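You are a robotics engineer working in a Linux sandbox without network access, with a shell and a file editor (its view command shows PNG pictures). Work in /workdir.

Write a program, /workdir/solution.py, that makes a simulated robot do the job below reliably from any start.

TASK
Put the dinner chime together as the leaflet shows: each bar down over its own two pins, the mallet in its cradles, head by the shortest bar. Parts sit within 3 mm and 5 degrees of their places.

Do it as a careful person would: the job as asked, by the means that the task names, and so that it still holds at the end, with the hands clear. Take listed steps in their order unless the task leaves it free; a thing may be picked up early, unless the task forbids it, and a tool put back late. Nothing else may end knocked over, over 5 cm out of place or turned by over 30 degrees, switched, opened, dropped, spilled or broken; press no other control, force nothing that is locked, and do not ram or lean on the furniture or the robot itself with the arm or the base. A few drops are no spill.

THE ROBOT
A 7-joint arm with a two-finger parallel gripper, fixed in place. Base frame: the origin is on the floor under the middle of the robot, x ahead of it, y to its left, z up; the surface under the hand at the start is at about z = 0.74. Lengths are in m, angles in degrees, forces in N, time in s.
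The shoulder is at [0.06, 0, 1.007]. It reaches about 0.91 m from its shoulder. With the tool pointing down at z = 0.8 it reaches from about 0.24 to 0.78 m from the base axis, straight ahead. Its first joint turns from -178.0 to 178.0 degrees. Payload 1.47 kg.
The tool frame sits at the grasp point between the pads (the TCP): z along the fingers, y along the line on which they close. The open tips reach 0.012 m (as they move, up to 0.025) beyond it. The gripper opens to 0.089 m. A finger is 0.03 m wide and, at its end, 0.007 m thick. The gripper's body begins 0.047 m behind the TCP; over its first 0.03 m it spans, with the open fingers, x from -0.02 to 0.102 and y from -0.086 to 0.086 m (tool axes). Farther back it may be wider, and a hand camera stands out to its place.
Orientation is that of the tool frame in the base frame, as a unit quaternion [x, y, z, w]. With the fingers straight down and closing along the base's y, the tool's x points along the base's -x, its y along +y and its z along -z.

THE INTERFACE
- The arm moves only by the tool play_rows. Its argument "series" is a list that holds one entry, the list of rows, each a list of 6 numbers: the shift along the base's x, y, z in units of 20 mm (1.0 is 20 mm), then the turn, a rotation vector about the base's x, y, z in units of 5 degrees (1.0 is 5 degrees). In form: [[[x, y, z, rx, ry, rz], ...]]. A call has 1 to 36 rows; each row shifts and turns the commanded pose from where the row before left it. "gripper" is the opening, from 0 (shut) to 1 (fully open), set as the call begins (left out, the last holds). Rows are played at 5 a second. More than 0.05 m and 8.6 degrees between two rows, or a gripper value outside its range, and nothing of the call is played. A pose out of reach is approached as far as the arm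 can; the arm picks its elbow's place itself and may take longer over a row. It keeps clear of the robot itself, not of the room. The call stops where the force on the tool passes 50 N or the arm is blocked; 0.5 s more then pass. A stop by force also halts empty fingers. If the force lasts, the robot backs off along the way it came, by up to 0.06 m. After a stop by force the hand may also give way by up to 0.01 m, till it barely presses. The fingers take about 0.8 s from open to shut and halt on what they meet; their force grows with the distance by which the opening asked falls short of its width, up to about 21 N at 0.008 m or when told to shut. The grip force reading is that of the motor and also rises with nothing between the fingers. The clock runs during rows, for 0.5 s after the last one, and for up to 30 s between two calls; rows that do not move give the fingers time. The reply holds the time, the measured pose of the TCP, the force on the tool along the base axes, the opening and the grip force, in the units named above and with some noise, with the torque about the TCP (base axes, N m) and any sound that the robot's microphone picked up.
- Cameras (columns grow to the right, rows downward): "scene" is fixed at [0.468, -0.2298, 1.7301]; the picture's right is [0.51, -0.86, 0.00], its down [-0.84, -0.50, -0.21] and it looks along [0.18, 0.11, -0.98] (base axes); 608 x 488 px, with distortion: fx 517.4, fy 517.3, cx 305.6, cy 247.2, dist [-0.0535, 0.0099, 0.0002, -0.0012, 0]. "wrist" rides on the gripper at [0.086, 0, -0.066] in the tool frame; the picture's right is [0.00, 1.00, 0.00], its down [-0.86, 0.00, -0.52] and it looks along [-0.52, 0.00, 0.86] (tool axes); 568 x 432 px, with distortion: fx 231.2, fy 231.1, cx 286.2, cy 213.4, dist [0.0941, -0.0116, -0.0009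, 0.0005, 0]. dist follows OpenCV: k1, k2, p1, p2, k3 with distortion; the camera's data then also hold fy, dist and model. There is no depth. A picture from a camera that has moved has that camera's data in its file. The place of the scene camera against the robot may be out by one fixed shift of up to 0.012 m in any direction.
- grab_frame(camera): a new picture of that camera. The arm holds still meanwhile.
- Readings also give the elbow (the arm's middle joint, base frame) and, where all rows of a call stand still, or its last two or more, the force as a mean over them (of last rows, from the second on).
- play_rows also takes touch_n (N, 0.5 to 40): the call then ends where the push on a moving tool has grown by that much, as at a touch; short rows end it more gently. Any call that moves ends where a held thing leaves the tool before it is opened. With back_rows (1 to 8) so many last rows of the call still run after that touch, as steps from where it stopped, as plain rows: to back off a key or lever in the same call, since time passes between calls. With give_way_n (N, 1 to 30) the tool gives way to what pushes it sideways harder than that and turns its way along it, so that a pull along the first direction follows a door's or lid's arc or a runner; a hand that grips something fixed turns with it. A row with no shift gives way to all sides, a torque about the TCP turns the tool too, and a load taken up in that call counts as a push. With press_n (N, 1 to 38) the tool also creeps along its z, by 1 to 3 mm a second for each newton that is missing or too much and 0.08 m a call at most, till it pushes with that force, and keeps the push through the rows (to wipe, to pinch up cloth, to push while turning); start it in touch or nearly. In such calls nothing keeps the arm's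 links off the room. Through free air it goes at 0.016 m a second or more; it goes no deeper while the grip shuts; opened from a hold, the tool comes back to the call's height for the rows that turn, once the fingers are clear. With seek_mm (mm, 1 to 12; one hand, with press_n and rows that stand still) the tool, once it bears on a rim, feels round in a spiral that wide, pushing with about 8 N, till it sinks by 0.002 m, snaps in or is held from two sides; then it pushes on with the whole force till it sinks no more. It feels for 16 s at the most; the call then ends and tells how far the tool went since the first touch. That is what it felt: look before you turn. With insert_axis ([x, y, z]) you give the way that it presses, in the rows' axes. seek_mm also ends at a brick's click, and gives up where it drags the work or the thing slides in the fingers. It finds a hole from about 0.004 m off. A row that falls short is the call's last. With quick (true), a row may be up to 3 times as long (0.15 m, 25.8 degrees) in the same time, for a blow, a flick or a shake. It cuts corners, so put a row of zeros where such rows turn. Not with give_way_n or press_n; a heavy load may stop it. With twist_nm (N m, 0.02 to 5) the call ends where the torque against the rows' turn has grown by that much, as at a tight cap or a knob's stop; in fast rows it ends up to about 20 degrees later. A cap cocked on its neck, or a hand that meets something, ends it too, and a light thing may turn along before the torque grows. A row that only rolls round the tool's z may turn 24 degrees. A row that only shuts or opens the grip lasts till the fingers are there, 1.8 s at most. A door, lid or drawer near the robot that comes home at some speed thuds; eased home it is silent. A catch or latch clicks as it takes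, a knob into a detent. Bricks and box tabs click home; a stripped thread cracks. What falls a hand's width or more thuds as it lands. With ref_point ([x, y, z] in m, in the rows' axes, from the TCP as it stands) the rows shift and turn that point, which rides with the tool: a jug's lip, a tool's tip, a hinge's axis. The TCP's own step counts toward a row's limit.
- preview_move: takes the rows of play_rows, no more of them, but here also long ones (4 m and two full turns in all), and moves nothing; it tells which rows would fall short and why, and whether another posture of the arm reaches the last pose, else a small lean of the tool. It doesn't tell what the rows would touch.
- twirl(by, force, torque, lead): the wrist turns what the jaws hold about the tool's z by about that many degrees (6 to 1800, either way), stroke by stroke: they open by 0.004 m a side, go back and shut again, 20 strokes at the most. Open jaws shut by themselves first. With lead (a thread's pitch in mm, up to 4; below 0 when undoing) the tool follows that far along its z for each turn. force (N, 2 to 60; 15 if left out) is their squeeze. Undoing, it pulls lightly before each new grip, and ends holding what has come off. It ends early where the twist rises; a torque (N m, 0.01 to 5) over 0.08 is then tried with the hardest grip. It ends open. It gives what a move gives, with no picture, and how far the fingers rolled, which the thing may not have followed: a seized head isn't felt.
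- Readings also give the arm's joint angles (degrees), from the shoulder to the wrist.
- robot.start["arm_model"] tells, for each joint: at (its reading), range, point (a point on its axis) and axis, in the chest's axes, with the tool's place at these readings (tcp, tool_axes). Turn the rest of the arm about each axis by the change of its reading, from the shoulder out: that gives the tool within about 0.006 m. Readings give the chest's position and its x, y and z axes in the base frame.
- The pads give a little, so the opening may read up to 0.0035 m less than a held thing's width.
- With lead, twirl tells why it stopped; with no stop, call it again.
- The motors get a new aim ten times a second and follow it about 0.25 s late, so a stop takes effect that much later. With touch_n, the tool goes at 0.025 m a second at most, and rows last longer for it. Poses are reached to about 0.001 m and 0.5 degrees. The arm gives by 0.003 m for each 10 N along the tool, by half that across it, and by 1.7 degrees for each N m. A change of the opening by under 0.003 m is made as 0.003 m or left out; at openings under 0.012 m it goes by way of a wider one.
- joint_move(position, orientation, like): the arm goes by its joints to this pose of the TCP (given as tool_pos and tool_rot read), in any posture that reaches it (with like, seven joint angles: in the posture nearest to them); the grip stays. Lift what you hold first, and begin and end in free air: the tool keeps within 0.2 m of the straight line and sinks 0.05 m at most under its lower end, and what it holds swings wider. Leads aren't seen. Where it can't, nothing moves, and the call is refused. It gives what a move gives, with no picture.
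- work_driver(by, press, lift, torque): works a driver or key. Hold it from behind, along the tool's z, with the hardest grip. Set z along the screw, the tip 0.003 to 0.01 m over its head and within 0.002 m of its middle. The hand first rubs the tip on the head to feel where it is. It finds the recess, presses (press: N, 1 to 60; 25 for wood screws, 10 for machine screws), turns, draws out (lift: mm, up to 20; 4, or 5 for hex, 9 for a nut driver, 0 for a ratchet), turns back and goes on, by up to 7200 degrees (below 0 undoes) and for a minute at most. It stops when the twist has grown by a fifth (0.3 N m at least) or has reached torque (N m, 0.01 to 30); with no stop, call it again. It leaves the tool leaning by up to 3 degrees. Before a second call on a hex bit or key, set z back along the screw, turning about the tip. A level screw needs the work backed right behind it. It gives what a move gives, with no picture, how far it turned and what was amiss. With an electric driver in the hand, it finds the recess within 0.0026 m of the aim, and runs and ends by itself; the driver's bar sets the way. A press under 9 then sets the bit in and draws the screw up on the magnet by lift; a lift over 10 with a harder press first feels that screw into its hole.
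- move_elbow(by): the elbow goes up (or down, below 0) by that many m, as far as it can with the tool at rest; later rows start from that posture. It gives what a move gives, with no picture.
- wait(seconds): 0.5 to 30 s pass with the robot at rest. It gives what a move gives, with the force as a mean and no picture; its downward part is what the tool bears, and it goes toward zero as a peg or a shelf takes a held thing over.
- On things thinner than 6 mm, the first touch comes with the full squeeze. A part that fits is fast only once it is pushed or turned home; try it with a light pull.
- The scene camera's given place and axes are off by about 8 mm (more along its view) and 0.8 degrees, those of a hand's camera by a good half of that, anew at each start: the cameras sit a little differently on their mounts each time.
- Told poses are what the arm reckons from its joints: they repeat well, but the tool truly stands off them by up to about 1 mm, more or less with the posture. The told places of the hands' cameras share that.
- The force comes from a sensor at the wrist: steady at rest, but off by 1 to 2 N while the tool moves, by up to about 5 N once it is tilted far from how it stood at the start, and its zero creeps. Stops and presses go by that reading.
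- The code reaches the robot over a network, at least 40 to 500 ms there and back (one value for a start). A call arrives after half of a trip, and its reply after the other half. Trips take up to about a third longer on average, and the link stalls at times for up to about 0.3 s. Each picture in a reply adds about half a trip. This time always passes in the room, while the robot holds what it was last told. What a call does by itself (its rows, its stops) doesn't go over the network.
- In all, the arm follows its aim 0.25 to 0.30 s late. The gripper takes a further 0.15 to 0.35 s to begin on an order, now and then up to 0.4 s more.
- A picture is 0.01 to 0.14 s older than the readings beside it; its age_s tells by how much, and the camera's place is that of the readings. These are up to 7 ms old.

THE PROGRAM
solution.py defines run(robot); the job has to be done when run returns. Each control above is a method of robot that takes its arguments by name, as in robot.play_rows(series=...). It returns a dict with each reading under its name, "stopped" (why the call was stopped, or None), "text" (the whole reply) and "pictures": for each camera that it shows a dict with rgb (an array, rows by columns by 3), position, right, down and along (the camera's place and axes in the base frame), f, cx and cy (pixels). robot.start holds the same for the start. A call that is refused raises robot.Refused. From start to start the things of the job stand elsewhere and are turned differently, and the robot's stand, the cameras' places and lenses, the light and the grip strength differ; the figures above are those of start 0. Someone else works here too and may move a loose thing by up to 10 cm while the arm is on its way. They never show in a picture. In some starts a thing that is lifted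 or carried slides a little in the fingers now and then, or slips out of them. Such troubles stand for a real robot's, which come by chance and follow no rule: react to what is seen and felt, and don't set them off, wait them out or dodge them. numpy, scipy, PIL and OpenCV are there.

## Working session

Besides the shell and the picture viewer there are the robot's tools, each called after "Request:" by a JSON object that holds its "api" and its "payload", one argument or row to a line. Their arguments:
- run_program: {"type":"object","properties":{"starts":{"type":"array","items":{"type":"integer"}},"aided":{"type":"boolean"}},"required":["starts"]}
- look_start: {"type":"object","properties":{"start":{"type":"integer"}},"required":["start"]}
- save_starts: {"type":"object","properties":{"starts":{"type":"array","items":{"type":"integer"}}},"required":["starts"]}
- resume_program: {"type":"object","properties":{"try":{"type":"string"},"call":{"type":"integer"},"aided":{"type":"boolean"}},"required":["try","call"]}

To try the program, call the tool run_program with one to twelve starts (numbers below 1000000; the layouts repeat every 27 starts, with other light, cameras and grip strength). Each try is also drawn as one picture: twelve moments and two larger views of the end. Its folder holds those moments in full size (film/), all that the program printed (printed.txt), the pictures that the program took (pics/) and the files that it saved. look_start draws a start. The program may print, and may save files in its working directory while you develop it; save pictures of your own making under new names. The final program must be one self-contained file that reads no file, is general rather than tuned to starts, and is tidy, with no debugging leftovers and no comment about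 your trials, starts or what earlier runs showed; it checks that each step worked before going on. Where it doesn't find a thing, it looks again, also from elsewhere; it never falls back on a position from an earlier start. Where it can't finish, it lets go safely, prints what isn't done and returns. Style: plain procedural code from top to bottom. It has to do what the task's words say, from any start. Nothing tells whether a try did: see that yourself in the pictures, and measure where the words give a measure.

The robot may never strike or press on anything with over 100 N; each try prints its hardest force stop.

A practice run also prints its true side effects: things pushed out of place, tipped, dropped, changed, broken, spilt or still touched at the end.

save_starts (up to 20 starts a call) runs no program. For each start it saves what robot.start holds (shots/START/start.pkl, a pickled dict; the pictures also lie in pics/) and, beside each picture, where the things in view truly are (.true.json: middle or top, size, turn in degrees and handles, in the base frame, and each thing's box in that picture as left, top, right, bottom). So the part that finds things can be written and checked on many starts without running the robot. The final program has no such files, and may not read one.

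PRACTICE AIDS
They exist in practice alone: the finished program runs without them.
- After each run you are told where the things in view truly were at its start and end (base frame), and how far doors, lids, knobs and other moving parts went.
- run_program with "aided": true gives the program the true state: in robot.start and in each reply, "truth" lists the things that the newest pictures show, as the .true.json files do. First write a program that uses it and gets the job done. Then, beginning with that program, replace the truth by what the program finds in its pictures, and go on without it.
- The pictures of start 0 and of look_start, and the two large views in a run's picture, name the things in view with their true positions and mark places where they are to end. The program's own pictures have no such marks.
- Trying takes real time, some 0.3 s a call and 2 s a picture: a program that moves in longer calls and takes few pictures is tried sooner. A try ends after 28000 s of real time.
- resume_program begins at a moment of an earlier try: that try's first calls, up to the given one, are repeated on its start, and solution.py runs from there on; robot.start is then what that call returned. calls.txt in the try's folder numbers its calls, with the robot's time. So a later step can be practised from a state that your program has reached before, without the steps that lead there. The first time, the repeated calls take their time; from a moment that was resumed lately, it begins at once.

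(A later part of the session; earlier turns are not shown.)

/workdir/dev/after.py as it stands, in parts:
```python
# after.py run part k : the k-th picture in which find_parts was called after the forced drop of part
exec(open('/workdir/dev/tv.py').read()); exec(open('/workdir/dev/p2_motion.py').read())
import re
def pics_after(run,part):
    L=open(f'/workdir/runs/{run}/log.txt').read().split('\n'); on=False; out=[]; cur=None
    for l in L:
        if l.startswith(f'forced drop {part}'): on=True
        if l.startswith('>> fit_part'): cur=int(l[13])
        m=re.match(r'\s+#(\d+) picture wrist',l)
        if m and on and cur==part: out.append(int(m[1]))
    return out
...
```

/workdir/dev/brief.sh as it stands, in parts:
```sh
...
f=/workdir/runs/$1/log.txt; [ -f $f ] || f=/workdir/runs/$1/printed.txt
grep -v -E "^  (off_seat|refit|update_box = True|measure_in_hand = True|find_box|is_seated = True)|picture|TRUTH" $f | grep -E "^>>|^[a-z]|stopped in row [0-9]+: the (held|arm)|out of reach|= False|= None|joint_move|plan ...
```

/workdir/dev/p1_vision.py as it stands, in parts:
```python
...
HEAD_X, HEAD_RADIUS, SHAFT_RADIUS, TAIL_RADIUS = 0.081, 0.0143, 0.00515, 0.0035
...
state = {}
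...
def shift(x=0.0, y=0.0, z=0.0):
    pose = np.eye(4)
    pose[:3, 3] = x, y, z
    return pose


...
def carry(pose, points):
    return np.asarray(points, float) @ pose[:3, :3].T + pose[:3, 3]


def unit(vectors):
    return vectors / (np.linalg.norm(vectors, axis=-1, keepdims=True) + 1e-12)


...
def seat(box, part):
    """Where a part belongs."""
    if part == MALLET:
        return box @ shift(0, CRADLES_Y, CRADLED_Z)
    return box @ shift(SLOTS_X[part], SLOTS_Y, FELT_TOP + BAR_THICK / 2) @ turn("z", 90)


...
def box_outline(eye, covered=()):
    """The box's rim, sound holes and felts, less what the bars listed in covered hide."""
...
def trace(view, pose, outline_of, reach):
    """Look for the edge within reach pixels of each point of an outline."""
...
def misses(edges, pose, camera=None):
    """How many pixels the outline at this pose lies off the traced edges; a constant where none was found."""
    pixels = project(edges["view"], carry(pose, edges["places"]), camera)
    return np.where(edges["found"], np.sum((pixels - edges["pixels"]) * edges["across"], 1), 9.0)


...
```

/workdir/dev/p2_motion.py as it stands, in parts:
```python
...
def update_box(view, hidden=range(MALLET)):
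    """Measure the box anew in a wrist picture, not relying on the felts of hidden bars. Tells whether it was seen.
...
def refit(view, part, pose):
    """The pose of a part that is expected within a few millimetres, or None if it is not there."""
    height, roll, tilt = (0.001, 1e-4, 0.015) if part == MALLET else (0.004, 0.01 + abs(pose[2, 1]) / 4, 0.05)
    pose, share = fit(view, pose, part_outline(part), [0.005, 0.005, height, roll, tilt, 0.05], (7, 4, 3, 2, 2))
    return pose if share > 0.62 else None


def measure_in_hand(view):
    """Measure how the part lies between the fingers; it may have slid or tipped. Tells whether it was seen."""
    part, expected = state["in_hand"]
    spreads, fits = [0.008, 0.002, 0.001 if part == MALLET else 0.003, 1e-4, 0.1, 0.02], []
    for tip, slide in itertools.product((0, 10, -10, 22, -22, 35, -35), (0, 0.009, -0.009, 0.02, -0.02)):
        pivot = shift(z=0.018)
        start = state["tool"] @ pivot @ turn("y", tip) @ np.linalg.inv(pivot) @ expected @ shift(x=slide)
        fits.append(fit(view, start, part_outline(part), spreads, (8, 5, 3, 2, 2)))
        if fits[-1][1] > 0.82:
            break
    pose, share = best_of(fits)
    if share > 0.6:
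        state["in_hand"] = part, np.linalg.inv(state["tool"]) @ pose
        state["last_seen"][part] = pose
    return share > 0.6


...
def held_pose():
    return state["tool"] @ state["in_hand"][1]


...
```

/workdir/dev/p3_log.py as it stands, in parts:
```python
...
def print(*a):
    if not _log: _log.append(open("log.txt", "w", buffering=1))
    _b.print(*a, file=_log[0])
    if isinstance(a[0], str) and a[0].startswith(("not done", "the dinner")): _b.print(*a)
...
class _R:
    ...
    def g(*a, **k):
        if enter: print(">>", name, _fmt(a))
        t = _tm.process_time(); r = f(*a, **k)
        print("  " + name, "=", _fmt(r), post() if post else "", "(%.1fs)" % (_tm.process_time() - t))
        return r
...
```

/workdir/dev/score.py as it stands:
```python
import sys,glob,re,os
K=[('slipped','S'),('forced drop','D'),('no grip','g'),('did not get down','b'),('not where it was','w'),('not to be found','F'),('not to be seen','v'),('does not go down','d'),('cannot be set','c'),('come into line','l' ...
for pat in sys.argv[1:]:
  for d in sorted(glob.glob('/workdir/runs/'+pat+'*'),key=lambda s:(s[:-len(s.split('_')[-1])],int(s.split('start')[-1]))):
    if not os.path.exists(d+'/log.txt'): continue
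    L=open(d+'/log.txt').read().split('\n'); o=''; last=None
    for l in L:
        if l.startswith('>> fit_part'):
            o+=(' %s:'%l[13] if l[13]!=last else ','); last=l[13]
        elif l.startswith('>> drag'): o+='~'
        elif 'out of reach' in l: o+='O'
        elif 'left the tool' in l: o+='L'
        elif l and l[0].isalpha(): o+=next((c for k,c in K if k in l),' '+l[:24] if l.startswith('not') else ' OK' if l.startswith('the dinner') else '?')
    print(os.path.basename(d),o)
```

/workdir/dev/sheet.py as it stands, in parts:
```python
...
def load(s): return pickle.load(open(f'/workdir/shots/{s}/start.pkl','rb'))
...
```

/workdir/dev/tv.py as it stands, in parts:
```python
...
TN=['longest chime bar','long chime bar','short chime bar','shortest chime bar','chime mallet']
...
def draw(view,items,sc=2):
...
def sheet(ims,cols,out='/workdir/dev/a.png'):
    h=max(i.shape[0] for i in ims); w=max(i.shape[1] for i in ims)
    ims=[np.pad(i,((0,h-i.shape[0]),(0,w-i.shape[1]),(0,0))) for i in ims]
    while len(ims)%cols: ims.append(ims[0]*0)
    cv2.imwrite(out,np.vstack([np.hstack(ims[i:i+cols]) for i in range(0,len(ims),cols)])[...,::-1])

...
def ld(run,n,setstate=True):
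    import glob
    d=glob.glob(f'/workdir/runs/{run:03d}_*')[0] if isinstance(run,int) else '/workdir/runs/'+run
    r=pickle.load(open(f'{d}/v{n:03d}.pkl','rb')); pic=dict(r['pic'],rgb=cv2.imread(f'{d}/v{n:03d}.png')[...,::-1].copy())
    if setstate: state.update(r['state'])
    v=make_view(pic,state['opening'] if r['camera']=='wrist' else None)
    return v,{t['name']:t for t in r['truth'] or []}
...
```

Request:
{"api": "run_program", "payload": {
  "starts": [0,1,2,5,6,7,9,10,12,13,23,27],
  "aided": true
}}

```text
start 0: the program ran to its end; ended at 478 s after 254 calls; force stops 0; side effects: none; picture: runs/012_start0/film.png
truly, at the start (base frame, m): dinner chime box middle [0.637, -0.178, 0.772], turned -91.0 degrees; longest chime bar middle [0.697, -0.474, 0.756], turned -86.0 degrees; long chime bar middle [0.683, 0.01, 0.756], turned -111.0 degrees; short chime bar middle [0.692, -0.404, 0.756], turned -86.0 degrees; shortest chime bar middle [0.708, 0.075, 0.756], turned -111.0 degrees; chime mallet middle [0.439, -0.37, 0.75], turned 79.0 degrees; right bar rest middle [0.65, -0.442, 0.754], turned -86.0 degrees
truly, at the end (base frame, m): dinner chime box middle [0.637, -0.178, 0.772], turned -91.0 degrees; longest chime bar middle [0.659, -0.11, 0.794], turned -92.0 degrees; long chime bar middle [0.659, -0.155, 0.794], turned -91.0 degrees; short chime bar middle [0.656, -0.202, 0.794], turned -92.0 degrees; shortest chime bar middle [0.657, -0.248, 0.794], turned -91.0 degrees; chime mallet middle [0.545, -0.176, 0.8], turned -91.0 degrees
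the dinner chime is together

start 1: the program ran to its end; ended at 669 s after 324 calls; force stops 0; side effects: none; picture: runs/012_start1/film.png
truly, at the start (base frame, m): dinner chime box middle [0.602, -0.194, 0.772], turned -93.0 degrees; longest chime bar middle [0.632, -0.468, 0.756], turned -101.0 degrees; long chime bar middle [0.667, 0.01, 0.756], turned -95.0 degrees; short chime bar middle [0.645, -0.4, 0.756], turned -101.0 degrees; shortest chime bar middle [0.673, 0.08, 0.756], turned -95.0 degrees; chime mallet middle [0.373, -0.378, 0.75], turned 73.0 degrees; right bar rest middle [0.594, -0.426, 0.754], turned -101.0 degrees
truly, at the end (base frame, m): dinner chime box middle [0.602, -0.194, 0.772], turned -93.0 degrees; longest chime bar middle [0.625, -0.125, 0.794], turned 87.0 degrees; long chime bar middle [0.623, -0.173, 0.794], turned -93.0 degrees; short chime bar middle [0.621, -0.218, 0.794], turned 87.0 degrees; shortest chime bar middle [0.619, -0.264, 0.794], turned 87.0 degrees; chime mallet middle [0.51, -0.192, 0.8], turned -93.0 degrees
the dinner chime is together

start 2: the program ran to its end; ended at 804 s after 408 calls; force stops 0; side effects: none; picture: runs/012_start2/film.png
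truly, at the start (base frame, m): dinner chime box middle [0.715, -0.226, 0.772], turned -88.0 degrees; longest chime bar middle [0.683, -0.494, 0.756], turned -98.0 degrees; long chime bar middle [0.654, -0.045, 0.756], turned -100.0 degrees; short chime bar middle [0.693, -0.424, 0.756], turned -98.0 degrees; shortest chime bar middle [0.666, 0.024, 0.756], turned -100.0 degrees; chime mallet middle [0.568, -0.461, 0.763], turned -98.0 degrees
truly, at the end (base frame, m): dinner chime box middle [0.715, -0.226, 0.772], turned -88.0 degrees; longest chime bar middle [0.734, -0.156, 0.794], turned -88.0 degrees; long chime bar middle [0.735, -0.202, 0.794], turned 92.0 degrees; short chime bar middle [0.736, -0.248, 0.794], turned -88.0 degrees; shortest chime bar middle [0.738, -0.294, 0.794], turned -88.0 degrees; chime mallet middle [0.623, -0.23, 0.8], turned -88.0 degrees
the dinner chime is together

start 5: the program ran to its end; ended at 701 s after 319 calls; force stops 0; side effects: none; picture: runs/012_start5/film.png
truly, at the start (base frame, m): dinner chime box middle [0.497, -0.173, 0.772], turned 177.0 degrees; longest chime bar middle [0.7, -0.462, 0.756], turned -82.0 degrees; long chime bar middle [0.652, 0.026, 0.756], turned -115.0 degrees; short chime bar middle [0.69, -0.393, 0.756], turned -82.0 degrees; shortest chime bar middle [0.682, 0.09, 0.756], turned -115.0 degrees; chime mallet middle [0.581, -0.464, 0.763], turned -82.0 degrees
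truly, at the end (base frame, m): dinner chime box middle [0.497, -0.173, 0.772], turned 177.0 degrees; longest chime bar middle [0.565, -0.197, 0.794], turned 176.0 degrees; long chime bar middle [0.52, -0.194, 0.794], turned 177.0 degrees; short chime bar middle [0.474, -0.192, 0.794], turned 177.0 degrees; shortest chime bar middle [0.428, -0.189, 0.794], turned -3.0 degrees; chime mallet middle [0.504, -0.081, 0.8], turned 177.0 degrees
the dinner chime is together

start 6: the program ran to its end; ended at 619 s after 287 calls; force stops 0; side effects: none; picture: runs/012_start6/film.png
truly, at the start (base frame, m): dinner chime box middle [0.53, -0.321, 0.772], turned -90.0 degrees; longest chime bar middle [0.624, -0.598, 0.756], turned -107.0 degrees; long chime bar middle [0.499, -0.143, 0.756], turned -99.0 degrees; short chime bar middle [0.645, -0.531, 0.756], turned -107.0 degrees; shortest chime bar middle [0.51, -0.073, 0.756], turned -99.0 degrees; chime mallet middle [0.358, -0.553, 0.75], turned 97.0 degrees; left bar rest middle [0.505, -0.108, 0.746], turned -99.0 degrees; right bar rest middle [0.592, -0.551, 0.754], turned -107.0 degrees
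truly, at the end (base frame, m): dinner chime box middle [0.53, -0.32, 0.772], turned -90.0 degrees; longest chime bar middle [0.55, -0.251, 0.794], turned -90.0 degrees; long chime bar middle [0.551, -0.297, 0.794], turned -90.0 degrees; short chime bar middle [0.551, -0.343, 0.794], turned 90.0 degrees; shortest chime bar middle [0.551, -0.389, 0.794], turned 90.0 degrees; chime mallet middle [0.438, -0.319, 0.8], turned -90.0 degrees
the dinner chime is together

start 7: the program ran to its end; ended at 1002 s after 525 calls; force stops 0; side effects: none; picture: runs/012_start7/film.png
truly, at the start (base frame, m): dinner chime box middle [0.656, -0.131, 0.772], turned -86.0 degrees; longest chime bar middle [0.755, -0.392, 0.756], turned -72.0 degrees; long chime bar middle [0.699, 0.045, 0.756], turned -73.0 degrees; short chime bar middle [0.733, -0.326, 0.756], turned -72.0 degrees; shortest chime bar middle [0.678, 0.112, 0.756], turned -73.0 degrees; chime mallet middle [0.445, -0.273, 0.75], turned 127.0 degrees; right bar rest middle [0.701, -0.373, 0.754], turned -72.0 degrees
truly, at the end (base frame, m): dinner chime box middle [0.656, -0.131, 0.772], turned -86.0 degrees; longest chime bar middle [0.672, -0.06, 0.794], turned -86.0 degrees; long chime bar middle [0.675, -0.106, 0.794], turned -86.0 degrees; short chime bar middle [0.679, -0.153, 0.794], turned -86.0 degrees; shortest chime bar middle [0.672, -0.008, 0.752], turned 94.0 degrees; chime mallet middle [0.565, -0.138, 0.8], turned -86.0 degrees
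not done: shortest bar

start 9: the program ran to its end; ended at 417 s after 232 calls; force stops 0; side effects: none; picture: runs/012_start9/film.png
truly, at the start (base frame, m): dinner chime box middle [0.657, -0.237, 0.772], turned -92.0 degrees; longest chime bar middle [0.54, -0.491, 0.756], turned -84.0 degrees; long chime bar middle [0.593, 0.001, 0.756], turned -100.0 degrees; short chime bar middle [0.533, -0.422, 0.756], turned -84.0 degrees; shortest chime bar middle [0.605, 0.07, 0.756], turned -100.0 degrees; chime mallet middle [0.42, -0.488, 0.763], turned -84.0 degrees; left bar rest middle [0.599, 0.035, 0.746], turned -100.0 degrees
truly, at the end (base frame, m): dinner chime box middle [0.658, -0.237, 0.772], turned -92.0 degrees; longest chime bar middle [0.681, -0.168, 0.794], turned -92.0 degrees; long chime bar middle [0.679, -0.215, 0.794], turned -92.0 degrees; short chime bar middle [0.677, -0.26, 0.794], turned -92.0 degrees; shortest chime bar middle [0.675, -0.307, 0.794], turned -93.0 degrees; chime mallet middle [0.566, -0.234, 0.8], turned -93.0 degrees
the dinner chime is together

start 10: the program ran to its end; ended at 521 s after 283 calls; force stops 0; side effects: none; picture: runs/012_start10/film.png
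truly, at the start (base frame, m): dinner chime box middle [0.587, -0.182, 0.772], turned -94.0 degrees; longest chime bar middle [0.608, -0.453, 0.756], turned -66.0 degrees; long chime bar middle [0.649, 0.043, 0.756], turned -58.0 degrees; short chime bar middle [0.58, -0.389, 0.756], turned -67.0 degrees; shortest chime bar middle [0.613, 0.103, 0.756], turned -58.0 degrees; chime mallet middle [0.493, -0.486, 0.763], turned -67.0 degrees; right bar rest middle [0.553, -0.439, 0.754], turned -66.0 degrees; leaflet middle [0.876, -0.307, 0.873], turned -102.0 degrees
truly, at the end (base frame, m): dinner chime box middle [0.587, -0.182, 0.772], turned -93.0 degrees; longest chime bar middle [0.612, -0.114, 0.794], turned 87.0 degrees; long chime bar middle [0.61, -0.16, 0.794], turned 87.0 degrees; short chime bar middle [0.607, -0.206, 0.794], turned 86.0 degrees; shortest chime bar middle [0.603, -0.251, 0.794], turned -94.0 degrees; chime mallet middle [0.496, -0.176, 0.8], turned -93.0 degrees
the dinner chime is together

start 12: the program ran to its end; ended at 422 s after 263 calls; force stops 0; side effects: none; picture: runs/012_start12/film.png
truly, at the start (base frame, m): dinner chime box middle [0.569, -0.333, 0.772], turned 90.0 degrees; longest chime bar middle [0.673, -0.609, 0.756], turned -79.0 degrees; long chime bar middle [0.484, -0.165, 0.756], turned -93.0 degrees; short chime bar middle [0.659, -0.54, 0.756], turned -79.0 degrees; shortest chime bar middle [0.488, -0.096, 0.756], turned -93.0 degrees; chime mallet middle [0.404, -0.603, 0.75], turned 67.0 degrees; left bar rest middle [0.486, -0.13, 0.746], turned -93.0 degrees; right bar rest middle [0.622, -0.583, 0.754], turned -79.0 degrees
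truly, at the end (base frame, m): dinner chime box middle [0.569, -0.333, 0.772], turned 90.0 degrees; longest chime bar middle [0.551, -0.403, 0.794], turned -90.0 degrees; long chime bar middle [0.55, -0.356, 0.794], turned -90.0 degrees; short chime bar middle [0.55, -0.31, 0.794], turned 91.0 degrees; shortest chime bar middle [0.55, -0.264, 0.794], turned 90.0 degrees; chime mallet middle [0.662, -0.331, 0.8], turned 90.0 degrees
the dinner chime is together

start 13: the program ran to its end; ended at 504 s after 287 calls; force stops 0; side effects: none; picture: runs/012_start13/film.png
truly, at the start (base frame, m): dinner chime box middle [0.662, -0.231, 0.772], turned 0.0 degrees; longest chime bar middle [0.675, -0.478, 0.756], turned -92.0 degrees; long chime bar middle [0.588, -0.049, 0.756], turned -69.0 degrees; short chime bar middle [0.677, -0.408, 0.756], turned -92.0 degrees; shortest chime bar middle [0.563, 0.017, 0.756], turned -69.0 degrees; chime mallet middle [0.557, -0.458, 0.763], turned -92.0 degrees
truly, at the end (base frame, m): dinner chime box middle [0.662, -0.231, 0.772], turned 0.0 degrees; longest chime bar middle [0.594, -0.211, 0.794], turned -180.0 degrees; long chime bar middle [0.64, -0.212, 0.794], turned 0.0 degrees; short chime bar middle [0.685, -0.211, 0.794], turned -180.0 degrees; shortest chime bar middle [0.732, -0.211, 0.794], turned 180.0 degrees; chime mallet middle [0.665, -0.323, 0.8], turned 0.0 degrees
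the dinner chime is together

start 23: the program ran to its end; ended at 1233 s after 610 calls; force stops 0; side effects: none; picture: runs/012_start23/film.png
truly, at the start (base frame, m): dinner chime box middle [0.65, -0.211, 0.772], turned -91.0 degrees; longest chime bar middle [0.751, -0.476, 0.756], turned -57.0 degrees; long chime bar middle [0.685, -0.04, 0.756], turned -92.0 degrees; short chime bar middle [0.713, -0.417, 0.756], turned -57.0 degrees; shortest chime bar middle [0.687, 0.03, 0.756], turned -92.0 degrees; chime mallet middle [0.406, -0.326, 0.75], turned -106.0 degrees; left bar rest middle [0.686, -0.005, 0.746], turned -92.0 degrees
truly, at the end (base frame, m): dinner chime box middle [0.651, -0.21, 0.772], turned -91.0 degrees; longest chime bar middle [0.673, -0.14, 0.794], turned -91.0 degrees; long chime bar middle [0.684, -0.085, 0.751], turned -91.0 degrees; short chime bar middle [0.67, -0.234, 0.794], turned -91.0 degrees; shortest chime bar middle [0.669, -0.28, 0.794], turned -91.0 degrees; chime mallet middle [0.558, -0.21, 0.8], turned -91.0 degrees
not done: long bar

start 27: the program ran to its end; ended at 788 s after 339 calls; force stops 0; side effects: none; picture: runs/012_start27/film.png
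truly, at the start (base frame, m): dinner chime box middle [0.637, -0.178, 0.772], turned -91.0 degrees; longest chime bar middle [0.697, -0.474, 0.756], turned -86.0 degrees; long chime bar middle [0.683, 0.009, 0.756], turned -111.0 degrees; short chime bar middle [0.692, -0.404, 0.756], turned -86.0 degrees; shortest chime bar middle [0.708, 0.075, 0.756], turned -111.0 degrees; chime mallet middle [0.439, -0.37, 0.75], turned 79.0 degrees
truly, at the end (base frame, m): dinner chime box middle [0.637, -0.178, 0.772], turned -91.0 degrees; longest chime bar middle [0.659, -0.109, 0.794], turned -91.0 degrees; long chime bar middle [0.671, -0.141, 0.798], turned 89.0 degrees; short chime bar middle [0.657, -0.202, 0.794], turned -92.0 degrees; shortest chime bar middle [0.657, -0.247, 0.794], turned 88.0 degrees; chime mallet middle [0.546, -0.175, 0.8], turned -91.0 degrees
not done: long bar
```

```bash
cd /workdir; python3 dev/score.py 012_
```

```text
012_start0  0:LS, 1: 2: 3:L,DS,g~,g~,b~, 4:DS,LS, OK
012_start1  0:DS,g~,b~,LS, 1: 2:w,DS,, 3:DS,b~,g~, 4:ODOS, OK
012_start2  0:LDS, 1:LS,F,F,g~, 2:DS,g~,b~,b~,b~,b~ 3: 4:LDS, 2:b~,b~,b~,b~,b~,, OK
012_start5  0:DS, 1:DS, 2:DS, 3:DS, 4:w,O,w,O,w,w,w,O,DS, OK
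012_start6  0: 1: 2:DS,b~, 3:DS,g~,g~,g~,g~,w 4:L,DS, 3:g~, OK
012_start7  0: 1:DS, 2: 3:DS,F,F,F,F,F 4:DS, 3:F,F,F,F,F,F,F,F,F,F,F,F not done: shortest bar
012_start9  0: 1: 2:DS,v, 3:DS,, 4:DS, OK
012_start10  0:DS,b~, 1:DS, 2:DS,w,b~, 3: 4:L,DS, OK
012_start12  0:DS, 1: 2:DS,g~, 3:L,DS, 4:LDS, OK
012_start13  0:DS,LS, 1:DS, 2: 3:L,DS,b~, 4:DS,L, OK
012_start23  0:DS,g~,LS, 1:DS,F,F,g~,F,F 2: 3: 4:DS,g~,b~, 1:F,F,F,F,F,F,F,F,F,F,F,F not done: long bar
012_start27  0: 1:DS,g~,g~,g~,g~,g~ 2: 3:DS, 4:DS, 1:g~,g~,g~,g~,g~,g~,g~,g~,g~,g~,g~,g~ not done: long bar
```

```bash
cd /workdir; ls runs/012_start1 | grep -v "^v[0-9]"; cat > dev/merr.py <<'E'
# mallet's end error along / across, from the truth beside the last pictures and my own box yaw
exec(open('/workdir/dev/tv.py').read()); exec(open('/workdir/dev/p2_motion.py').read())
import glob,re,os
for pat in sys.argv[1:]:
  for d in sorted(glob.glob('/workdir/runs/'+pat+'*')):
    if not os.path.exists(d+'/log.txt'): continue
    run=os.path.basename(d); L=open(d+'/log.txt').read().split('\n'); n=None; rec=[]; tip=None
    for i,l in enumerate(L):
        m=re.match(r'\s+#(\d+) picture',l)
        if m: n=int(m[1])
        if l.startswith('>> fit_part'): part=int(l[13])
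        if l.startswith('  measure_in_hand') and part==4: tip=l.split('True')[-1].split('<')[0]; hv=n
        if l.startswith('  is_seated = True') and L[i-2].startswith('  refit') and ' 0.80' in L[i-2][24:33].replace('0.799','0.80').replace('0.7998','0.80') and part==4:
            p=[float(x) for x in re.findall(r'-?\d+\.\d+',L[i-2])[:6]]; rec.append((n,p))
    out=[]
    for n,p in rec:
        v,T=ld(run,n)
        if TN[4] not in T: continue
        update_box(v,[4]); b=state['box']; loc=carry(np.linalg.inv(b),p[:3])
        if abs(loc[1]+0.092)>.01: continue
        tr=b[:3,:3].T@(np.array(T[TN[4]]['centre'])-T['dinner chime box']['centre'])
        out.append('#%d seen %.1f true %.1f,%.1f'%(n,loc[0]*1e3,tr[0]*1e3,tr[1]*1e3+92))
    print(run,tip,out[-2:])
E
python3 dev/merr.py 008_ 009_ 012_
```

```text
calls.txt
film
film.png
log.txt
pics
printed.txt
solution.py
008_start1  (-0.0148, 0.0003, 0.0133) tip -25.3  ['#125 seen -0.8 true -0.4,-0.1', '#127 seen -0.8 true -0.4,-0.1']
008_start10  (0.0061, -0.0003, 0.0248) tip 26.7  ['#129 seen 0.3 true 0.7,-0.1', '#131 seen 1.1 true 0.8,-0.1']
008_start11 None []
008_start13  (-0.0217, -0.0003, 0.0085) tip 30.5  ['#174 seen 0.9 true 1.5,0.0', '#178 seen 0.9 true 1.6,-0.0']
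008_start2  (0.0142, 0.0004, 0.0282) tip 24.0  ['#185 seen -0.1 true 2.2,-0.1', '#187 seen 0.8 true 2.2,-0.1']
008_start3  (-0.0035, 0.0003, 0.0226) tip 45.7  ['#144 seen 0.1 true 0.6,0.4']
008_start4 None []
008_start5  (-0.0204, -0.0002, 0.0099) tip -29.5  ['#170 seen -0.8 true -1.1,-0.4', '#172 seen -1.4 true -1.1,-0.4']
008_start6  (-0.0166, 0.0001, 0.0120) tip -24.2  ['#182 seen -0.1 true -0.4,0.3', '#186 seen -0.6 true -0.4,0.3']
008_start7  (-0.0176, 0.0004, 0.0178) tip -23.0  ['#125 seen -0.1 true -0.3,-0.2', '#127 seen -0.5 true -0.2,-0.2']
008_start8 None []
008_start9  (0.0036, 0.0006, 0.0289) tip 23.3  ['#128 seen -2.0 true -0.8,0.9', '#130 seen -1.1 true -0.6,0.8']
009_start11  (0.0051, 0.0003, 0.0237) tip 25.0  ['#284 seen -0.5 true 0.9,-0.5', '#288 seen -0.0 true 0.8,-0.5']
009_start14  (0.0045, -0.0003, 0.0253) tip 22.8  ['#191 seen 0.2 true 1.4,-1.0', '#197 seen 0.4 true 1.3,-1.0']
009_start15  (0.0045, -0.0000, 0.0247) tip 22.5  ['#131 seen -0.2 true 0.1,0.7', '#135 seen 1.0 true 0.1,0.7']
009_start16  (0.0050, 0.0001, 0.0235) tip 23.6  ['#126 seen 0.5 true 2.3,-0.4', '#132 seen 0.9 true 2.5,-0.4']
009_start17  (0.0055, 0.0007, 0.0245) tip 23.2  ['#143 seen 0.4 true -0.0,-0.3', '#145 seen 0.9 true 0.0,-0.4']
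009_start18  (0.0047, -0.0000, 0.0259) tip 24.5  []
009_start19  (0.0050, -0.0003, 0.0237) tip 23.3  ['#136 seen 0.7 true 2.0,1.2', '#138 seen 1.5 true 2.0,1.2']
009_start20  (0.0054, 0.0004, 0.0235) tip 24.7  ['#124 seen 0.0 true 1.2,-1.2', '#128 seen 0.6 true 1.3,-1.2']
009_start21  (0.0044, 0.0002, 0.0255) tip 22.2  ['#130 seen -0.3 true 1.1,0.8', '#134 seen 0.8 true 1.2,0.8']
009_start22  (0.0054, 0.0002, 0.0248) tip 22.5  ['#161 seen 1.0 true 3.2,0.6', '#163 seen 1.8 true 3.3,0.6']
009_start4  (0.0050, -0.0002, 0.0249) tip 23.3  ['#127 seen -0.3 true 0.4,-0.4']
009_start8  (0.0054, 0.0000, 0.0246) tip 22.3  ['#139 seen 0.8 true 2.5,-0.5', '#141 seen 1.6 true 2.5,-0.5']
012_start0  (-0.0226, -0.0003, 0.0169) tip 0.2  ['#251 seen -0.6 true 0.4,-0.0', '#253 seen -0.5 true 0.3,-0.0']
012_start1  (-0.0033, 0.0001, 0.0192) tip 22.6  ['#321 seen 0.6 true 2.6,0.0', '#323 seen 1.7 true 2.8,0.0']
012_start10  (-0.0022, 0.0001, 0.0185) tip 25.1  ['#280 seen -0.7 true -0.5,0.8', '#282 seen 0.1 true -0.3,0.8']
012_start12  (-0.0061, 0.0004, 0.0154) tip -28.0  ['#260 seen 0.5 true 1.8,-1.0', '#262 seen 0.2 true 1.7,-1.0']
012_start13  (0.0053, 0.0000, 0.0238) tip 25.2  ['#282 seen 0.8 true 2.6,-0.0', '#286 seen 1.3 true 2.8,0.0']
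012_start2  (-0.0039, 0.0001, 0.0197) tip 23.6  ['#299 seen 0.0 true 1.8,-0.1', '#301 seen 1.0 true 1.9,-0.1']
012_start23  (0.0048, 0.0002, 0.0244) tip 23.0  ['#317 seen 0.0 true 1.9,-1.0', '#319 seen 0.7 true 1.9,-1.0']
012_start27  (-0.0064, -0.0004, 0.0161) tip -26.9  ['#226 seen -1.2 true -1.4,1.0', '#228 seen -1.2 true -1.2,1.0']
012_start5  (-0.0166, 0.0002, 0.0139) tip -22.5  ['#316 seen -1.6 true -1.8,-0.2', '#318 seen -1.7 true -1.7,-0.3']
012_start6  (-0.0258, 0.0002, 0.0108) tip -21.9  ['#247 seen -1.0 true -1.1,-0.0', '#249 seen -1.8 true -1.1,0.0']
012_start7  (-0.0061, 0.0003, 0.0176) tip -27.3  ['#268 seen -0.2 true 0.8,0.7', '#270 seen -0.5 true 0.7,0.7']
012_start9  (-0.0032, -0.0002, 0.0198) tip 24.9  ['#227 seen 0.1 true 1.2,-0.0', '#231 seen 1.1 true 1.4,-0.0']
```

```bash
cd /workdir; cat > dev/merr2.py <<'E'
exec(open('/workdir/dev/tv.py').read()); exec(open('/workdir/dev/p2_motion.py').read())
import glob,re,os
# pictures: mallet held, down in the cradles (last), the one after release, the overview
def cases(pats):
  for pat in pats:
    for d in sorted(glob.glob('/workdir/runs/'+pat+'*')):
      if not os.path.exists(d+'/log.txt'): continue
      run=os.path.basename(d); L=open(d+'/log.txt').read().split('\n'); ns=[]; hv=None
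      for i,l in enumerate(L):
        m=re.match(r'\s+#(\d+) picture',l)
        if m: ns.append(int(m[1]))
        if l.startswith('>> fit_part'): part=int(l[13])
        if l.startswith('  set_in = True') and part==4: hv=len(ns)-1
      if hv is not None and len(ns)>hv+2: yield run,ns[hv-2:hv+3]
if __name__=='__main__' and len(sys.argv)>1:
  rows=[]
  for run,ns in cases(sys.argv[1:]):
    o=[]
    for k,n in enumerate(ns):
        v,T=ld(run,n)
        if TN[4] not in T or 'dinner chime box' not in T: o+=[np.nan]*3; continue
        update_box(v,[4] if k<4 else range(4)); b=state['box']
        if k<3:
            measure_in_hand(v); p=held_pose(); fw=np.sign(state['tool'][:3,0]@b[:3,0])
        else: p=refit(v,4,seat(b,4))
        if p is None: o+=[np.nan]*3; continue
        o+=[(b[:3,3]-T['dinner chime box']['centre'])@b[:3,0]*1e3,(p[:3,3]-T[TN[4]]['centre'])@b[:3,0]*1e3,(p[2,3]-T[TN[4]]['centre'][2])*1e3]
    rows.append([fw]+o)
    if '-v' in sys.argv: print(run,np.round(rows[-1],1))
  A=np.array(rows); np.set_printoptions(linewidth=200,suppress=True,precision=2)
  for f in (1,-1):
    B=A[A[:,0]==f][:,1:].reshape(-1,5,3); print('way',f,len(B))
    for k,name in enumerate(('high','hover','down','released','overview')):
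        D=B[:,k,1]-B[:,k,0]
        print('  %-9s box %.2f±%.2f mallet %.2f±%.2f z %.2f±%.2f  diff %.2f±%.2f max %.1f'%(name,*[g(B[:,k,j]) for j in range(3) for g in (np.nanmean,np.nanstd)],np.nanmean(D),np.nanstd(D),np.nanmax(abs(D))))
E
python3 dev/merr2.py 008_ 009_ 010_ 011_ 012_
cat > /tmp/a.py <<'E'
exec(open('/workdir/dev/tv.py').read()); exec(open('/workdir/dev/p2_motion.py').read())
ims=[]
for run,n in (('009_start22',156),('009_start22',163)):
    v,T=ld(run,n); update_box(v,[4]); b=state['box']
    if state['in_hand']: measure_in_hand(v); p=held_pose()
    else: p=refit(v,4,seat(b,4))
    ims.append(cv2.resize(draw(v,[(b,lambda e:box_outline(e,range(4))),(p,mallet_outline)],3),None,fx=.55,fy=.55,interpolation=cv2.INTER_AREA))
sheet(ims,2)
E
grep picture runs/009_start22/log.txt | tail -5; python3 /tmp/a.py
```

```text
way 1 39
  high      box -0.10±0.74 mallet -1.44±0.52 z -0.21±3.17  diff -1.33±0.70 max 3.3
  hover     box -0.16±0.72 mallet -1.51±0.46 z -0.03±3.28  diff -1.35±0.56 max 2.7
  down      box -0.15±0.72 mallet -1.57±0.57 z 0.08±3.05  diff -1.43±0.72 max 2.6
  released  box -0.11±0.70 mallet -1.27±0.51 z 1.02±0.69  diff -1.16±0.63 max 2.3
  overview  box -0.14±0.51 mallet -0.70±0.65 z -0.01±0.59  diff -0.55±0.67 max 1.5
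way -1 16
  high      box -0.12±0.54 mallet 0.21±0.81 z 1.62±2.07  diff 0.32±0.92 max 2.4
  hover     box -0.10±0.56 mallet 0.54±0.79 z 1.69±2.01  diff 0.64±0.92 max 2.5
  down      box -0.04±0.61 mallet 0.12±0.65 z 1.45±1.64  diff 0.16±0.76 max 1.5
  released  box -0.13±0.60 mallet -0.20±0.52 z -0.05±0.51  diff -0.07±0.62 max 1.2
  overview  box -0.29±0.53 mallet -0.72±0.52 z -0.07±0.45  diff -0.43±0.53 max 1.4
    #153 picture wrist
    #155 picture wrist
    #158 picture wrist
    #161 picture wrist
    #163 picture wristTraceback (most recent call last):
  File "/tmp/a.py", line 4, in <module>
    v,T=ld(run,n); update_box(v,[4]); b=state['box']
        ~~^^^^^^^
  File "<string>", line 42, in ld
FileNotFoundError: [Errno 2] No such file or directory: '/workdir/runs/009_start22/v156.pkl'
```

View /workdir/dev/a.png

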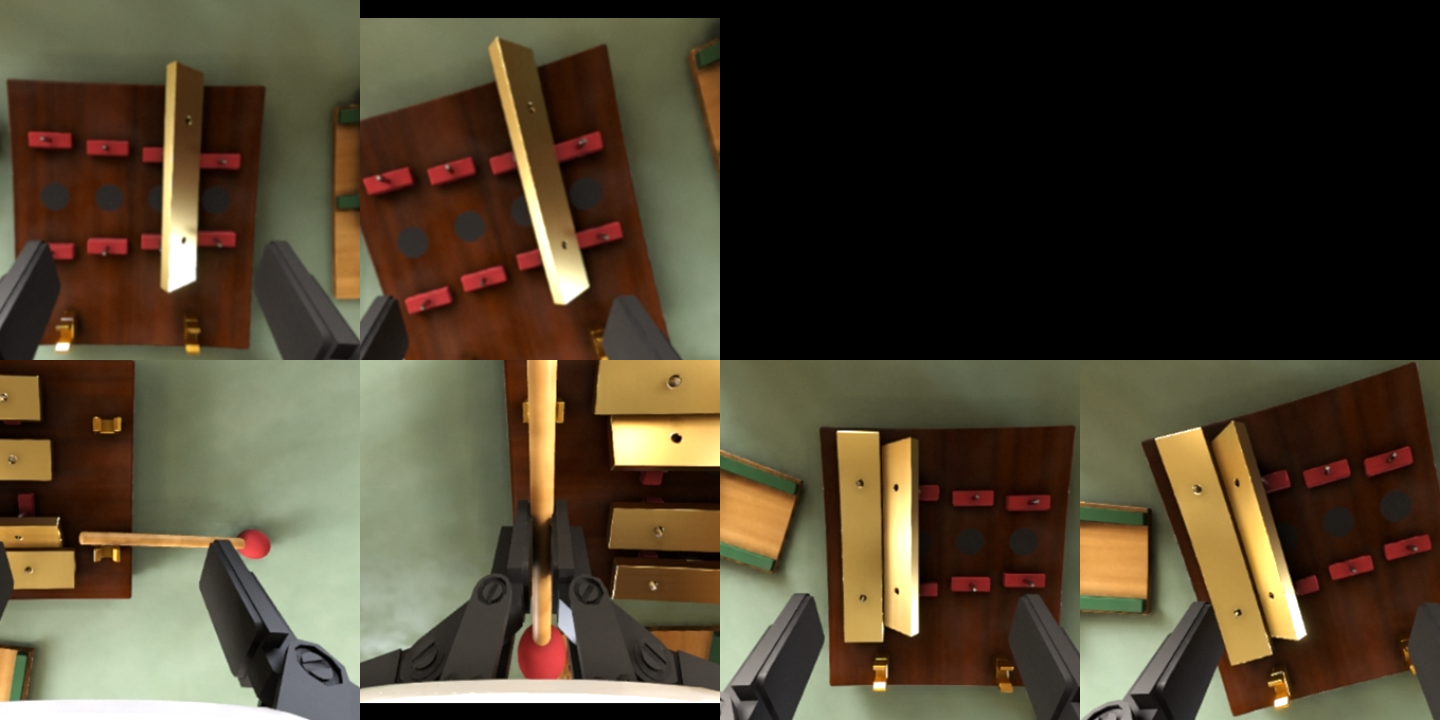

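```bash
cd /workdir; cat > dev/merr3.py <<'E'
import sys; pats=sys.argv[1:]; sys.argv=sys.argv[:1]
exec(open('/workdir/dev/merr2.py').read())
from scipy.optimize import least_squares
R={}
for run,ns in cases(pats):
    for k in (2,3,4):
        v,T=ld(run,ns[k])
        if TN[4] not in T or 'dinner chime box' not in T: continue
        if k==2: fw=np.sign(state['tool'][:3,0]@state['box'][:3,0])
        update_box(v,[4] if k<4 else range(4)); b=state['box']
        p=seat(b,4); p[:2,3]=np.array(T[TN[4]]['centre'][:2])+(b[:2,3]-T['dinner chime box']['centre'][:2])
        if abs(T[TN[4]]['centre'][2]-.8)>.0005: continue
        e=trace(v,p,mallet_outline,5); m=misses(e,p); P=e['places']; ok=e['found']&(abs(m)<5)
        head=ok&(P[:,0]>.062); tail=ok&(P[:,0]<-.092); sh=ok&e['lengthwise']&(P[:,0]<.061)&(P[:,0]>-.09)
        def J(d): return (misses(e,p@shift(*d*1e-3))-m)
        r=[np.nan]*5
        if head.sum()>12:
            c=np.array([HEAD_X,0,0]); e2=dict(e,places=c+(P-c)*(1+1e-3/HEAD_RADIUS))
            A=np.stack([J(np.eye(3)[0]),J(np.eye(3)[1]),misses(e2,p)-m],1)[head]
            s=least_squares(lambda x:A@x+m[head],np.zeros(3),loss='soft_l1',f_scale=.3); r[:2]=s.x[0],s.x[2]; r[4]=np.median(abs(s.fun))
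        if tail.sum()>4: r[2]=-np.median(m[tail]/J(np.eye(3)[0])[tail])
        R.setdefault((int(fw),k),[]).append(r)
for k in sorted(R):
    A=np.array(R[k]); print(k,len(A),' '.join('%s %.2f±%.2f(%d)'%(n,np.nanmedian(A[:,j]),np.nanstd(A[:,j]),np.isfinite(A[:,j]).sum()) for j,n in ((0,'headx'),(1,'radius'),(2,'tailx'),(4,'res'))))
E
python3 dev/merr3.py 008_ 009_ 010_ 011_ 012_ 2>&1 | grep -v -i warn; sed -i "s/('009_start22',156)/('009_start22',158)/" /tmp/a.py; python3 /tmp/a.py
```

```text
  A=np.array(R[k]); print(k,len(A),' '.join('%s %.2f±%.2f(%d)'%(n,np.nanmedian(A[:,j]),np.nanstd(A[:,j]),np.isfinite(A[:,j]).sum()) for j,n in ((0,'headx'),(1,'radius'),(2,'tailx'),(4,'res'))))
  var = nanvar(a, axis=axis, dtype=dtype, out=out, ddof=ddof,
(-1, 2) 15 headx nan±nan(0) radius nan±nan(0) tailx 0.19±0.48(15) res nan±nan(0)
(-1, 3) 16 headx -0.29±0.69(12) radius 0.12±0.08(12) tailx 0.06±0.51(16) res 0.11±0.09(12)
(-1, 4) 16 headx -0.06±0.45(9) radius 0.04±0.09(9) tailx -0.10±0.42(16) res 0.13±0.05(9)
(1, 2) 33 headx -0.63±0.69(33) radius 0.26±0.06(33) tailx nan±nan(0) res 0.11±0.04(33)
(1, 3) 39 headx -0.62±0.63(39) radius 0.25±0.08(39) tailx -0.68±0.65(29) res 0.11±0.03(39)
(1, 4) 39 headx -0.41±0.61(30) radius 0.07±0.08(30) tailx -0.28±0.64(35) res 0.09±0.05(30)
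```

View /workdir/dev/a.png

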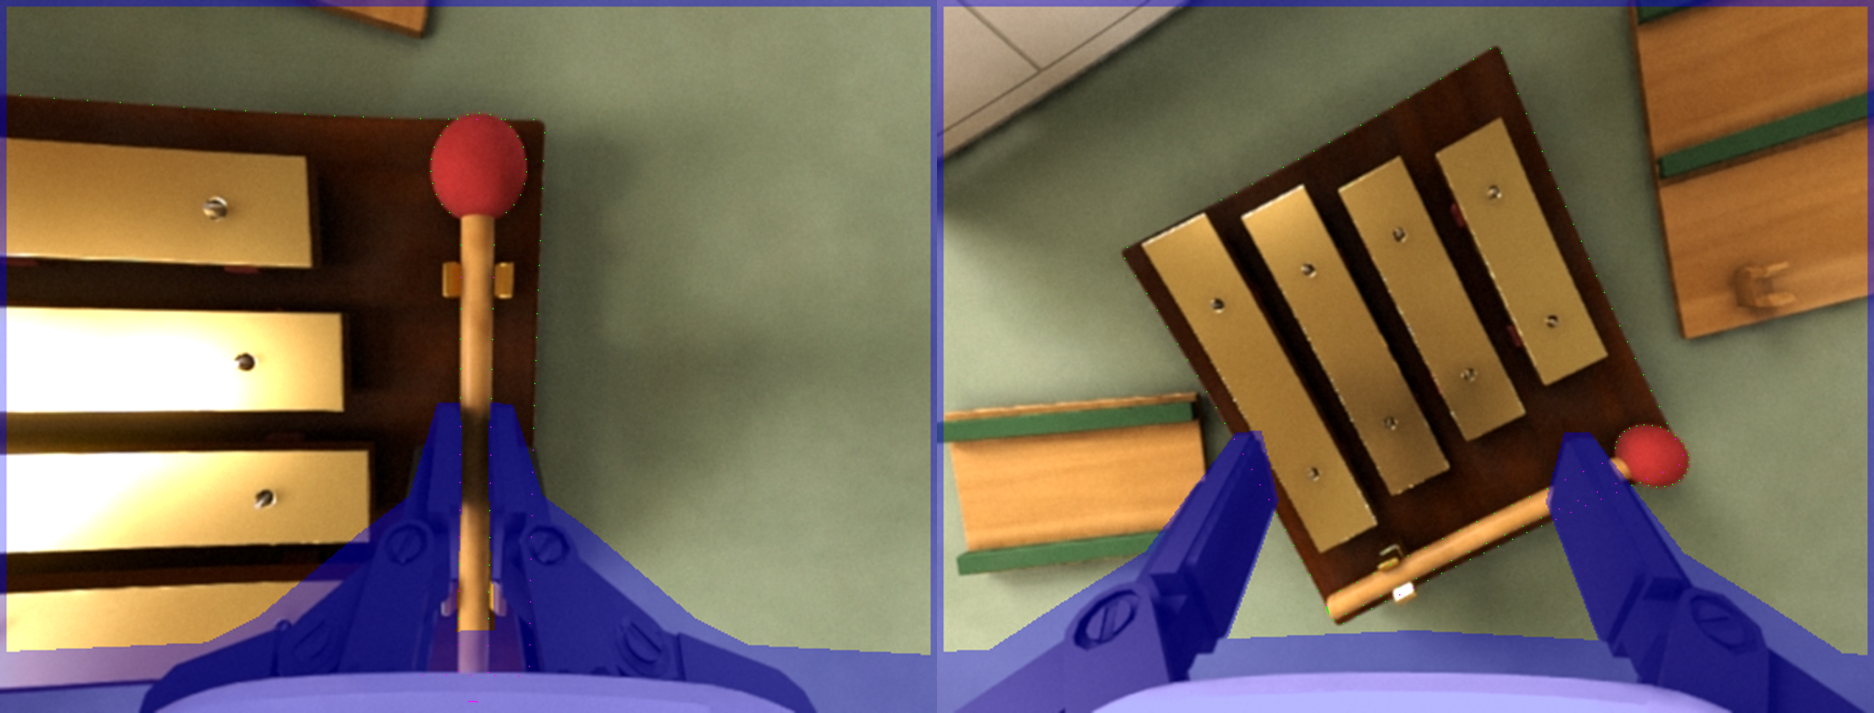

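```bash
cd /workdir; cat > dev/merr4.py <<'E'
import sys; pats=sys.argv[1:]; sys.argv=sys.argv[:1]
exec(open('/workdir/dev/merr2.py').read())
R={}
for run,ns in cases(pats):
    for k in (2,3,4):
        v,T=ld(run,ns[k])
        if TN[4] not in T or 'dinner chime box' not in T: continue
        if k==2: fw=np.sign(state['tool'][:3,0]@state['box'][:3,0])
        update_box(v,[4] if k<4 else range(4)); b=state['box']
        p=seat(b,4); p[:2,3]=np.array(T[TN[4]]['centre'][:2])+(b[:2,3]-T['dinner chime box']['centre'][:2])
        if abs(T[TN[4]]['centre'][2]-.8)>.0005: continue
        e=trace(v,p,mallet_outline,5); m=misses(e,p); P=e['places']; ok=e['found']&(abs(m)<5)
        c=np.array([HEAD_X,0,0]); e2=dict(e,places=c+(P-c)*(1+1e-3/HEAD_RADIUS)); g=misses(e2,p)-m
        head=ok&(P[:,0]>.062)
        for q,r in zip(P[head],(-m/g)[head]): R.setdefault((int(fw),k),{}).setdefault(int(np.clip(round(np.degrees(np.arccos(np.clip(unit(q-c)[0],-1,1)))/25),0,9)),[]).append(r)
        sh=ok&e['lengthwise']&(P[:,0]<.061)&(P[:,0]>-.09)
        e3=dict(e,places=P*[1,1+1e-3/SHAFT_RADIUS,1+1e-3/SHAFT_RADIUS]); g=misses(e3,p)-m
        R.setdefault((int(fw),k),{}).setdefault(99,[]).append(np.mean((-m/g)[sh]))
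for k in sorted(R): print(k,' '.join('%d:%.2f(%d)'%(a*25,np.median(x),len(x)) for a,x in sorted(R[k].items())))
E
python3 dev/merr4.py 008_ 009_ 010_ 011_ 012_ 2>/dev/null; python3 - <<'E'
import json
for t in json.load(open('/workdir/shots/0/pics/000_scene.true.json'))['things']:
    if 'mallet' in t['name'] or 'box' in t['name']: print(t)
E
```

```text
(-1, 2) 100:3.33(1) 125:0.59(4) 2475:0.09(15)
(-1, 3) 50:-0.06(67) 75:0.03(61) 100:0.22(71) 125:0.14(63) 2475:0.05(16)
(-1, 4) 25:-0.31(77) 50:-0.21(50) 75:-0.05(37) 100:0.15(36) 125:0.34(40) 150:0.23(6) 2475:0.07(16)
(1, 2) 25:-0.31(161) 50:-0.13(136) 75:0.08(132) 100:0.42(136) 125:0.62(164) 150:0.66(33) 2475:0.02(33)
(1, 3) 0:-0.11(6) 25:-0.23(189) 50:-0.18(156) 75:0.04(156) 100:0.31(156) 125:0.56(166) 150:0.75(68) 2475:0.06(39)
(1, 4) 25:-0.37(179) 50:-0.25(133) 75:-0.05(119) 100:0.03(106) 125:0.32(105) 150:0.24(20) 2475:0.11(39)
{'name': 'dinner chime box', 'centre': [0.637, -0.178, 0.772], 'size': [0.21, 0.23, 0.065], 'yaw': -91.0, 'tilt': 0, 'foot_top_z': [0.74, 0.805], 'box': [242, 189, 401, 351]}
{'name': 'chime mallet', 'centre': [0.439, -0.37, 0.75], 'size': [0.19, 0.029, 0.029], 'yaw': 79.0, 'tilt': 9, 'foot_top_z': [0.728, 0.771], 'box': [316, 378, 398, 454]}
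```

```bash
cd /workdir; sed -i 's/^HEAD_X, HEAD_RADIUS, SHAFT_RADIUS, TAIL_RADIUS = .*/HEAD_X, HEAD_RADIUS, SHAFT_RADIUS, TAIL_RADIUS = 0.0805, 0.0145, 0.0052, 0.0035/' dev/p1_vision.py; python3 dev/merr2.py 008_ 009_ 010_ 011_ 012_;  python3 dev/merr2.py 008_ 009_ 010_ 011_ 012_ -v 2>/dev/null | tr -d '\n' | sed 's/\]/\n/g' | awk '{gsub(/\[/,""); d=$10-$9; if (d>1.4||d<-1.4||$11>2.5||$11<-2.5) print $1,$2,$9,$10,$11,d}'
```

```text
way 1 39
  high      box -0.10±0.74 mallet -0.34±0.55 z -0.39±3.17  diff -0.23±0.74 max 2.3
  hover     box -0.16±0.72 mallet -0.41±0.49 z -0.18±2.99  diff -0.25±0.59 max 1.5
  down      box -0.15±0.72 mallet -0.49±0.59 z -0.10±2.88  diff -0.34±0.74 max 1.5
  released  box -0.11±0.70 mallet -0.36±0.50 z 0.50±0.70  diff -0.25±0.63 max 1.3
  overview  box -0.14±0.51 mallet -0.03±0.63 z 0.03±0.63  diff 0.11±0.65 max 1.8
way -1 16
  high      box -0.12±0.54 mallet 1.03±4.08 z 1.08±1.90  diff 1.15±4.08 max 16.7
  hover     box -0.10±0.56 mallet 0.19±0.68 z 1.56±2.07  diff 0.29±0.88 max 2.1
  down      box -0.04±0.61 mallet -0.25±0.66 z 1.35±1.64  diff -0.21±0.77 max 2.2
  released  box -0.13±0.60 mallet -0.06±0.48 z 0.23±0.46  diff 0.07±0.51 max 0.9
  overview  box -0.29±0.53 mallet -0.20±0.65 z 0.09±0.45  diff 0.10±0.69 max 1.8
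008_start13 1. -0.3 -0.7 -2.9 -0.4
008_start3 1. -1.6 -0.1 2.9 1.5
008_start5 -1. -0.5 -0.1 2.7 0.4
008_start6 -1. -0.1 0.6 2.8 0.7
008_start7 -1. 0.1 -0.6 -2.7 -0.7
008_start9 1. 0. -1.3 -9.8 -1.3
011_start33 -1. -0.3 -0.6 3.1 -0.3
012_start1 1. 0.7 -0.8 1.3 -1.5
012_start10 1. 0.5 -1. -12.7 -1.5
012_start12 -1. 1.3 0.2 3. -1.1
012_start27 -1. -0.1 0.3 2.8 0.4
012_start7 -1. -0. -2.2 1.5 -2.2
way 1 z -0.39±3.17 diff -0.39
```

```bash
cd /workdir; cat > /tmp/a.py <<'E'
import sys; sys.argv=sys.argv[:1]
exec(open('/workdir/dev/merr2.py').read())
C=dict(cases(['008_','009_','010_','011_','012_'])); ims=[]
for run,ns in C.items():
  for k in range(3):
    v,T=ld(run,ns[k])
    if TN[4] not in T: continue
    old=held_pose(); _f=fit; log=[]
    def fit(*a): r=_f(*a); log.append(round(r[1],2)); return r
    ok=measure_in_hand(v); fit=_f; p=held_pose(); d=(p[:3,3]-T[TN[4]]['centre'])*1e3
    if np.abs(d).max()>4.5:
        print(run,ns[k],k,'old',((old[:3,3]-T[TN[4]]['centre'])*1e3).round(1),'new',d.round(1),fm(p)[-16:],len(log),log[:3],max(log))
        if len(ims)<4 and len(log)>1: ims.append(cv2.resize(draw(v,[(p,mallet_outline)],3)[:,600:1100],None,fx=.6,fy=.6,interpolation=cv2.INTER_AREA))
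sheet(ims,4)
E
python3 /tmp/a.py
```

```text
008_start13 167 0 old [ -1.5   1.  -10. ] new [-0.4  0.4 -5.4] | -0.1 4.4 -0.3> 11 [np.float64(0.78), np.float64(0.78), np.float64(0.78)] 0.86
008_start13 169 1 old [-1.9  0.  -5.2] new [-0.8  0.1 -4.7] 3 | 0.0 1.8 0.3> 1 [np.float64(0.87)] 0.87
008_start3 136 0 old [-1.2  2.   4.9] new [-0.8  0.1  4.5] | -79.6 4.6 0.1> 1 [np.float64(0.92)] 0.92
008_start3 138 1 old [-0.5  2.2  4.7] new [-0.2  0.4  4.5] | -79.7 1.4 0.1> 1 [np.float64(0.92)] 0.92
008_start5 162 0 old [0.4 0.3 5.2] new [1.1 0.2 4.7]  147.2 -2.9 0.0> 1 [np.float64(1.0)] 1.0
008_start6 174 0 old [-0.2  1.4 -0.3] new [ -2.4 -16.4  -0.1]  -97.1 3.7 -0.1> 4 [np.float64(0.73), np.float64(0.36), np.float64(0.57)] 0.88
008_start9 121 0 old [-0.2  2.3 -8.4] new [-0.3  0.8 -7.3]  -92.6 2.4 -0.3> 1 [np.float64(0.83)] 0.83
008_start9 123 1 old [-0.7  1.9 -8.5] new [-0.7  1.1 -8. ] | -92.9 1.6 0.2> 1 [np.float64(0.84)] 0.84
008_start9 125 2 old [ -0.4   2.6 -10.4] new [-0.1  1.3 -9.8]  -92.8 1.0 -0.1> 1 [np.float64(0.83)] 0.83
012_start10 273 0 old [ -0.7   2.4 -15.5] new [ -0.8   2.  -15.5] | -93.8 0.9 0.0> 1 [np.float64(0.82)] 0.82
012_start10 275 1 old [ -0.2   2.7 -14.1] new [ -0.4   1.2 -13.8]  -93.4 1.3 -0.1> 1 [np.float64(0.85)] 0.85
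012_start10 277 2 old [ -0.5   2.4 -13.7] new [ -0.8   1.  -12.7]  -93.3 0.5 -0.2> 24 [np.float64(0.79), np.float64(0.79), np.float64(0.79)] 0.84
012_start12 254 1 old [-0.2 -0.5  4.8] new [-0.2 -1.2  6.4] | 90.1 -1.4 0.1> 1 [np.float64(0.95)] 0.95
```

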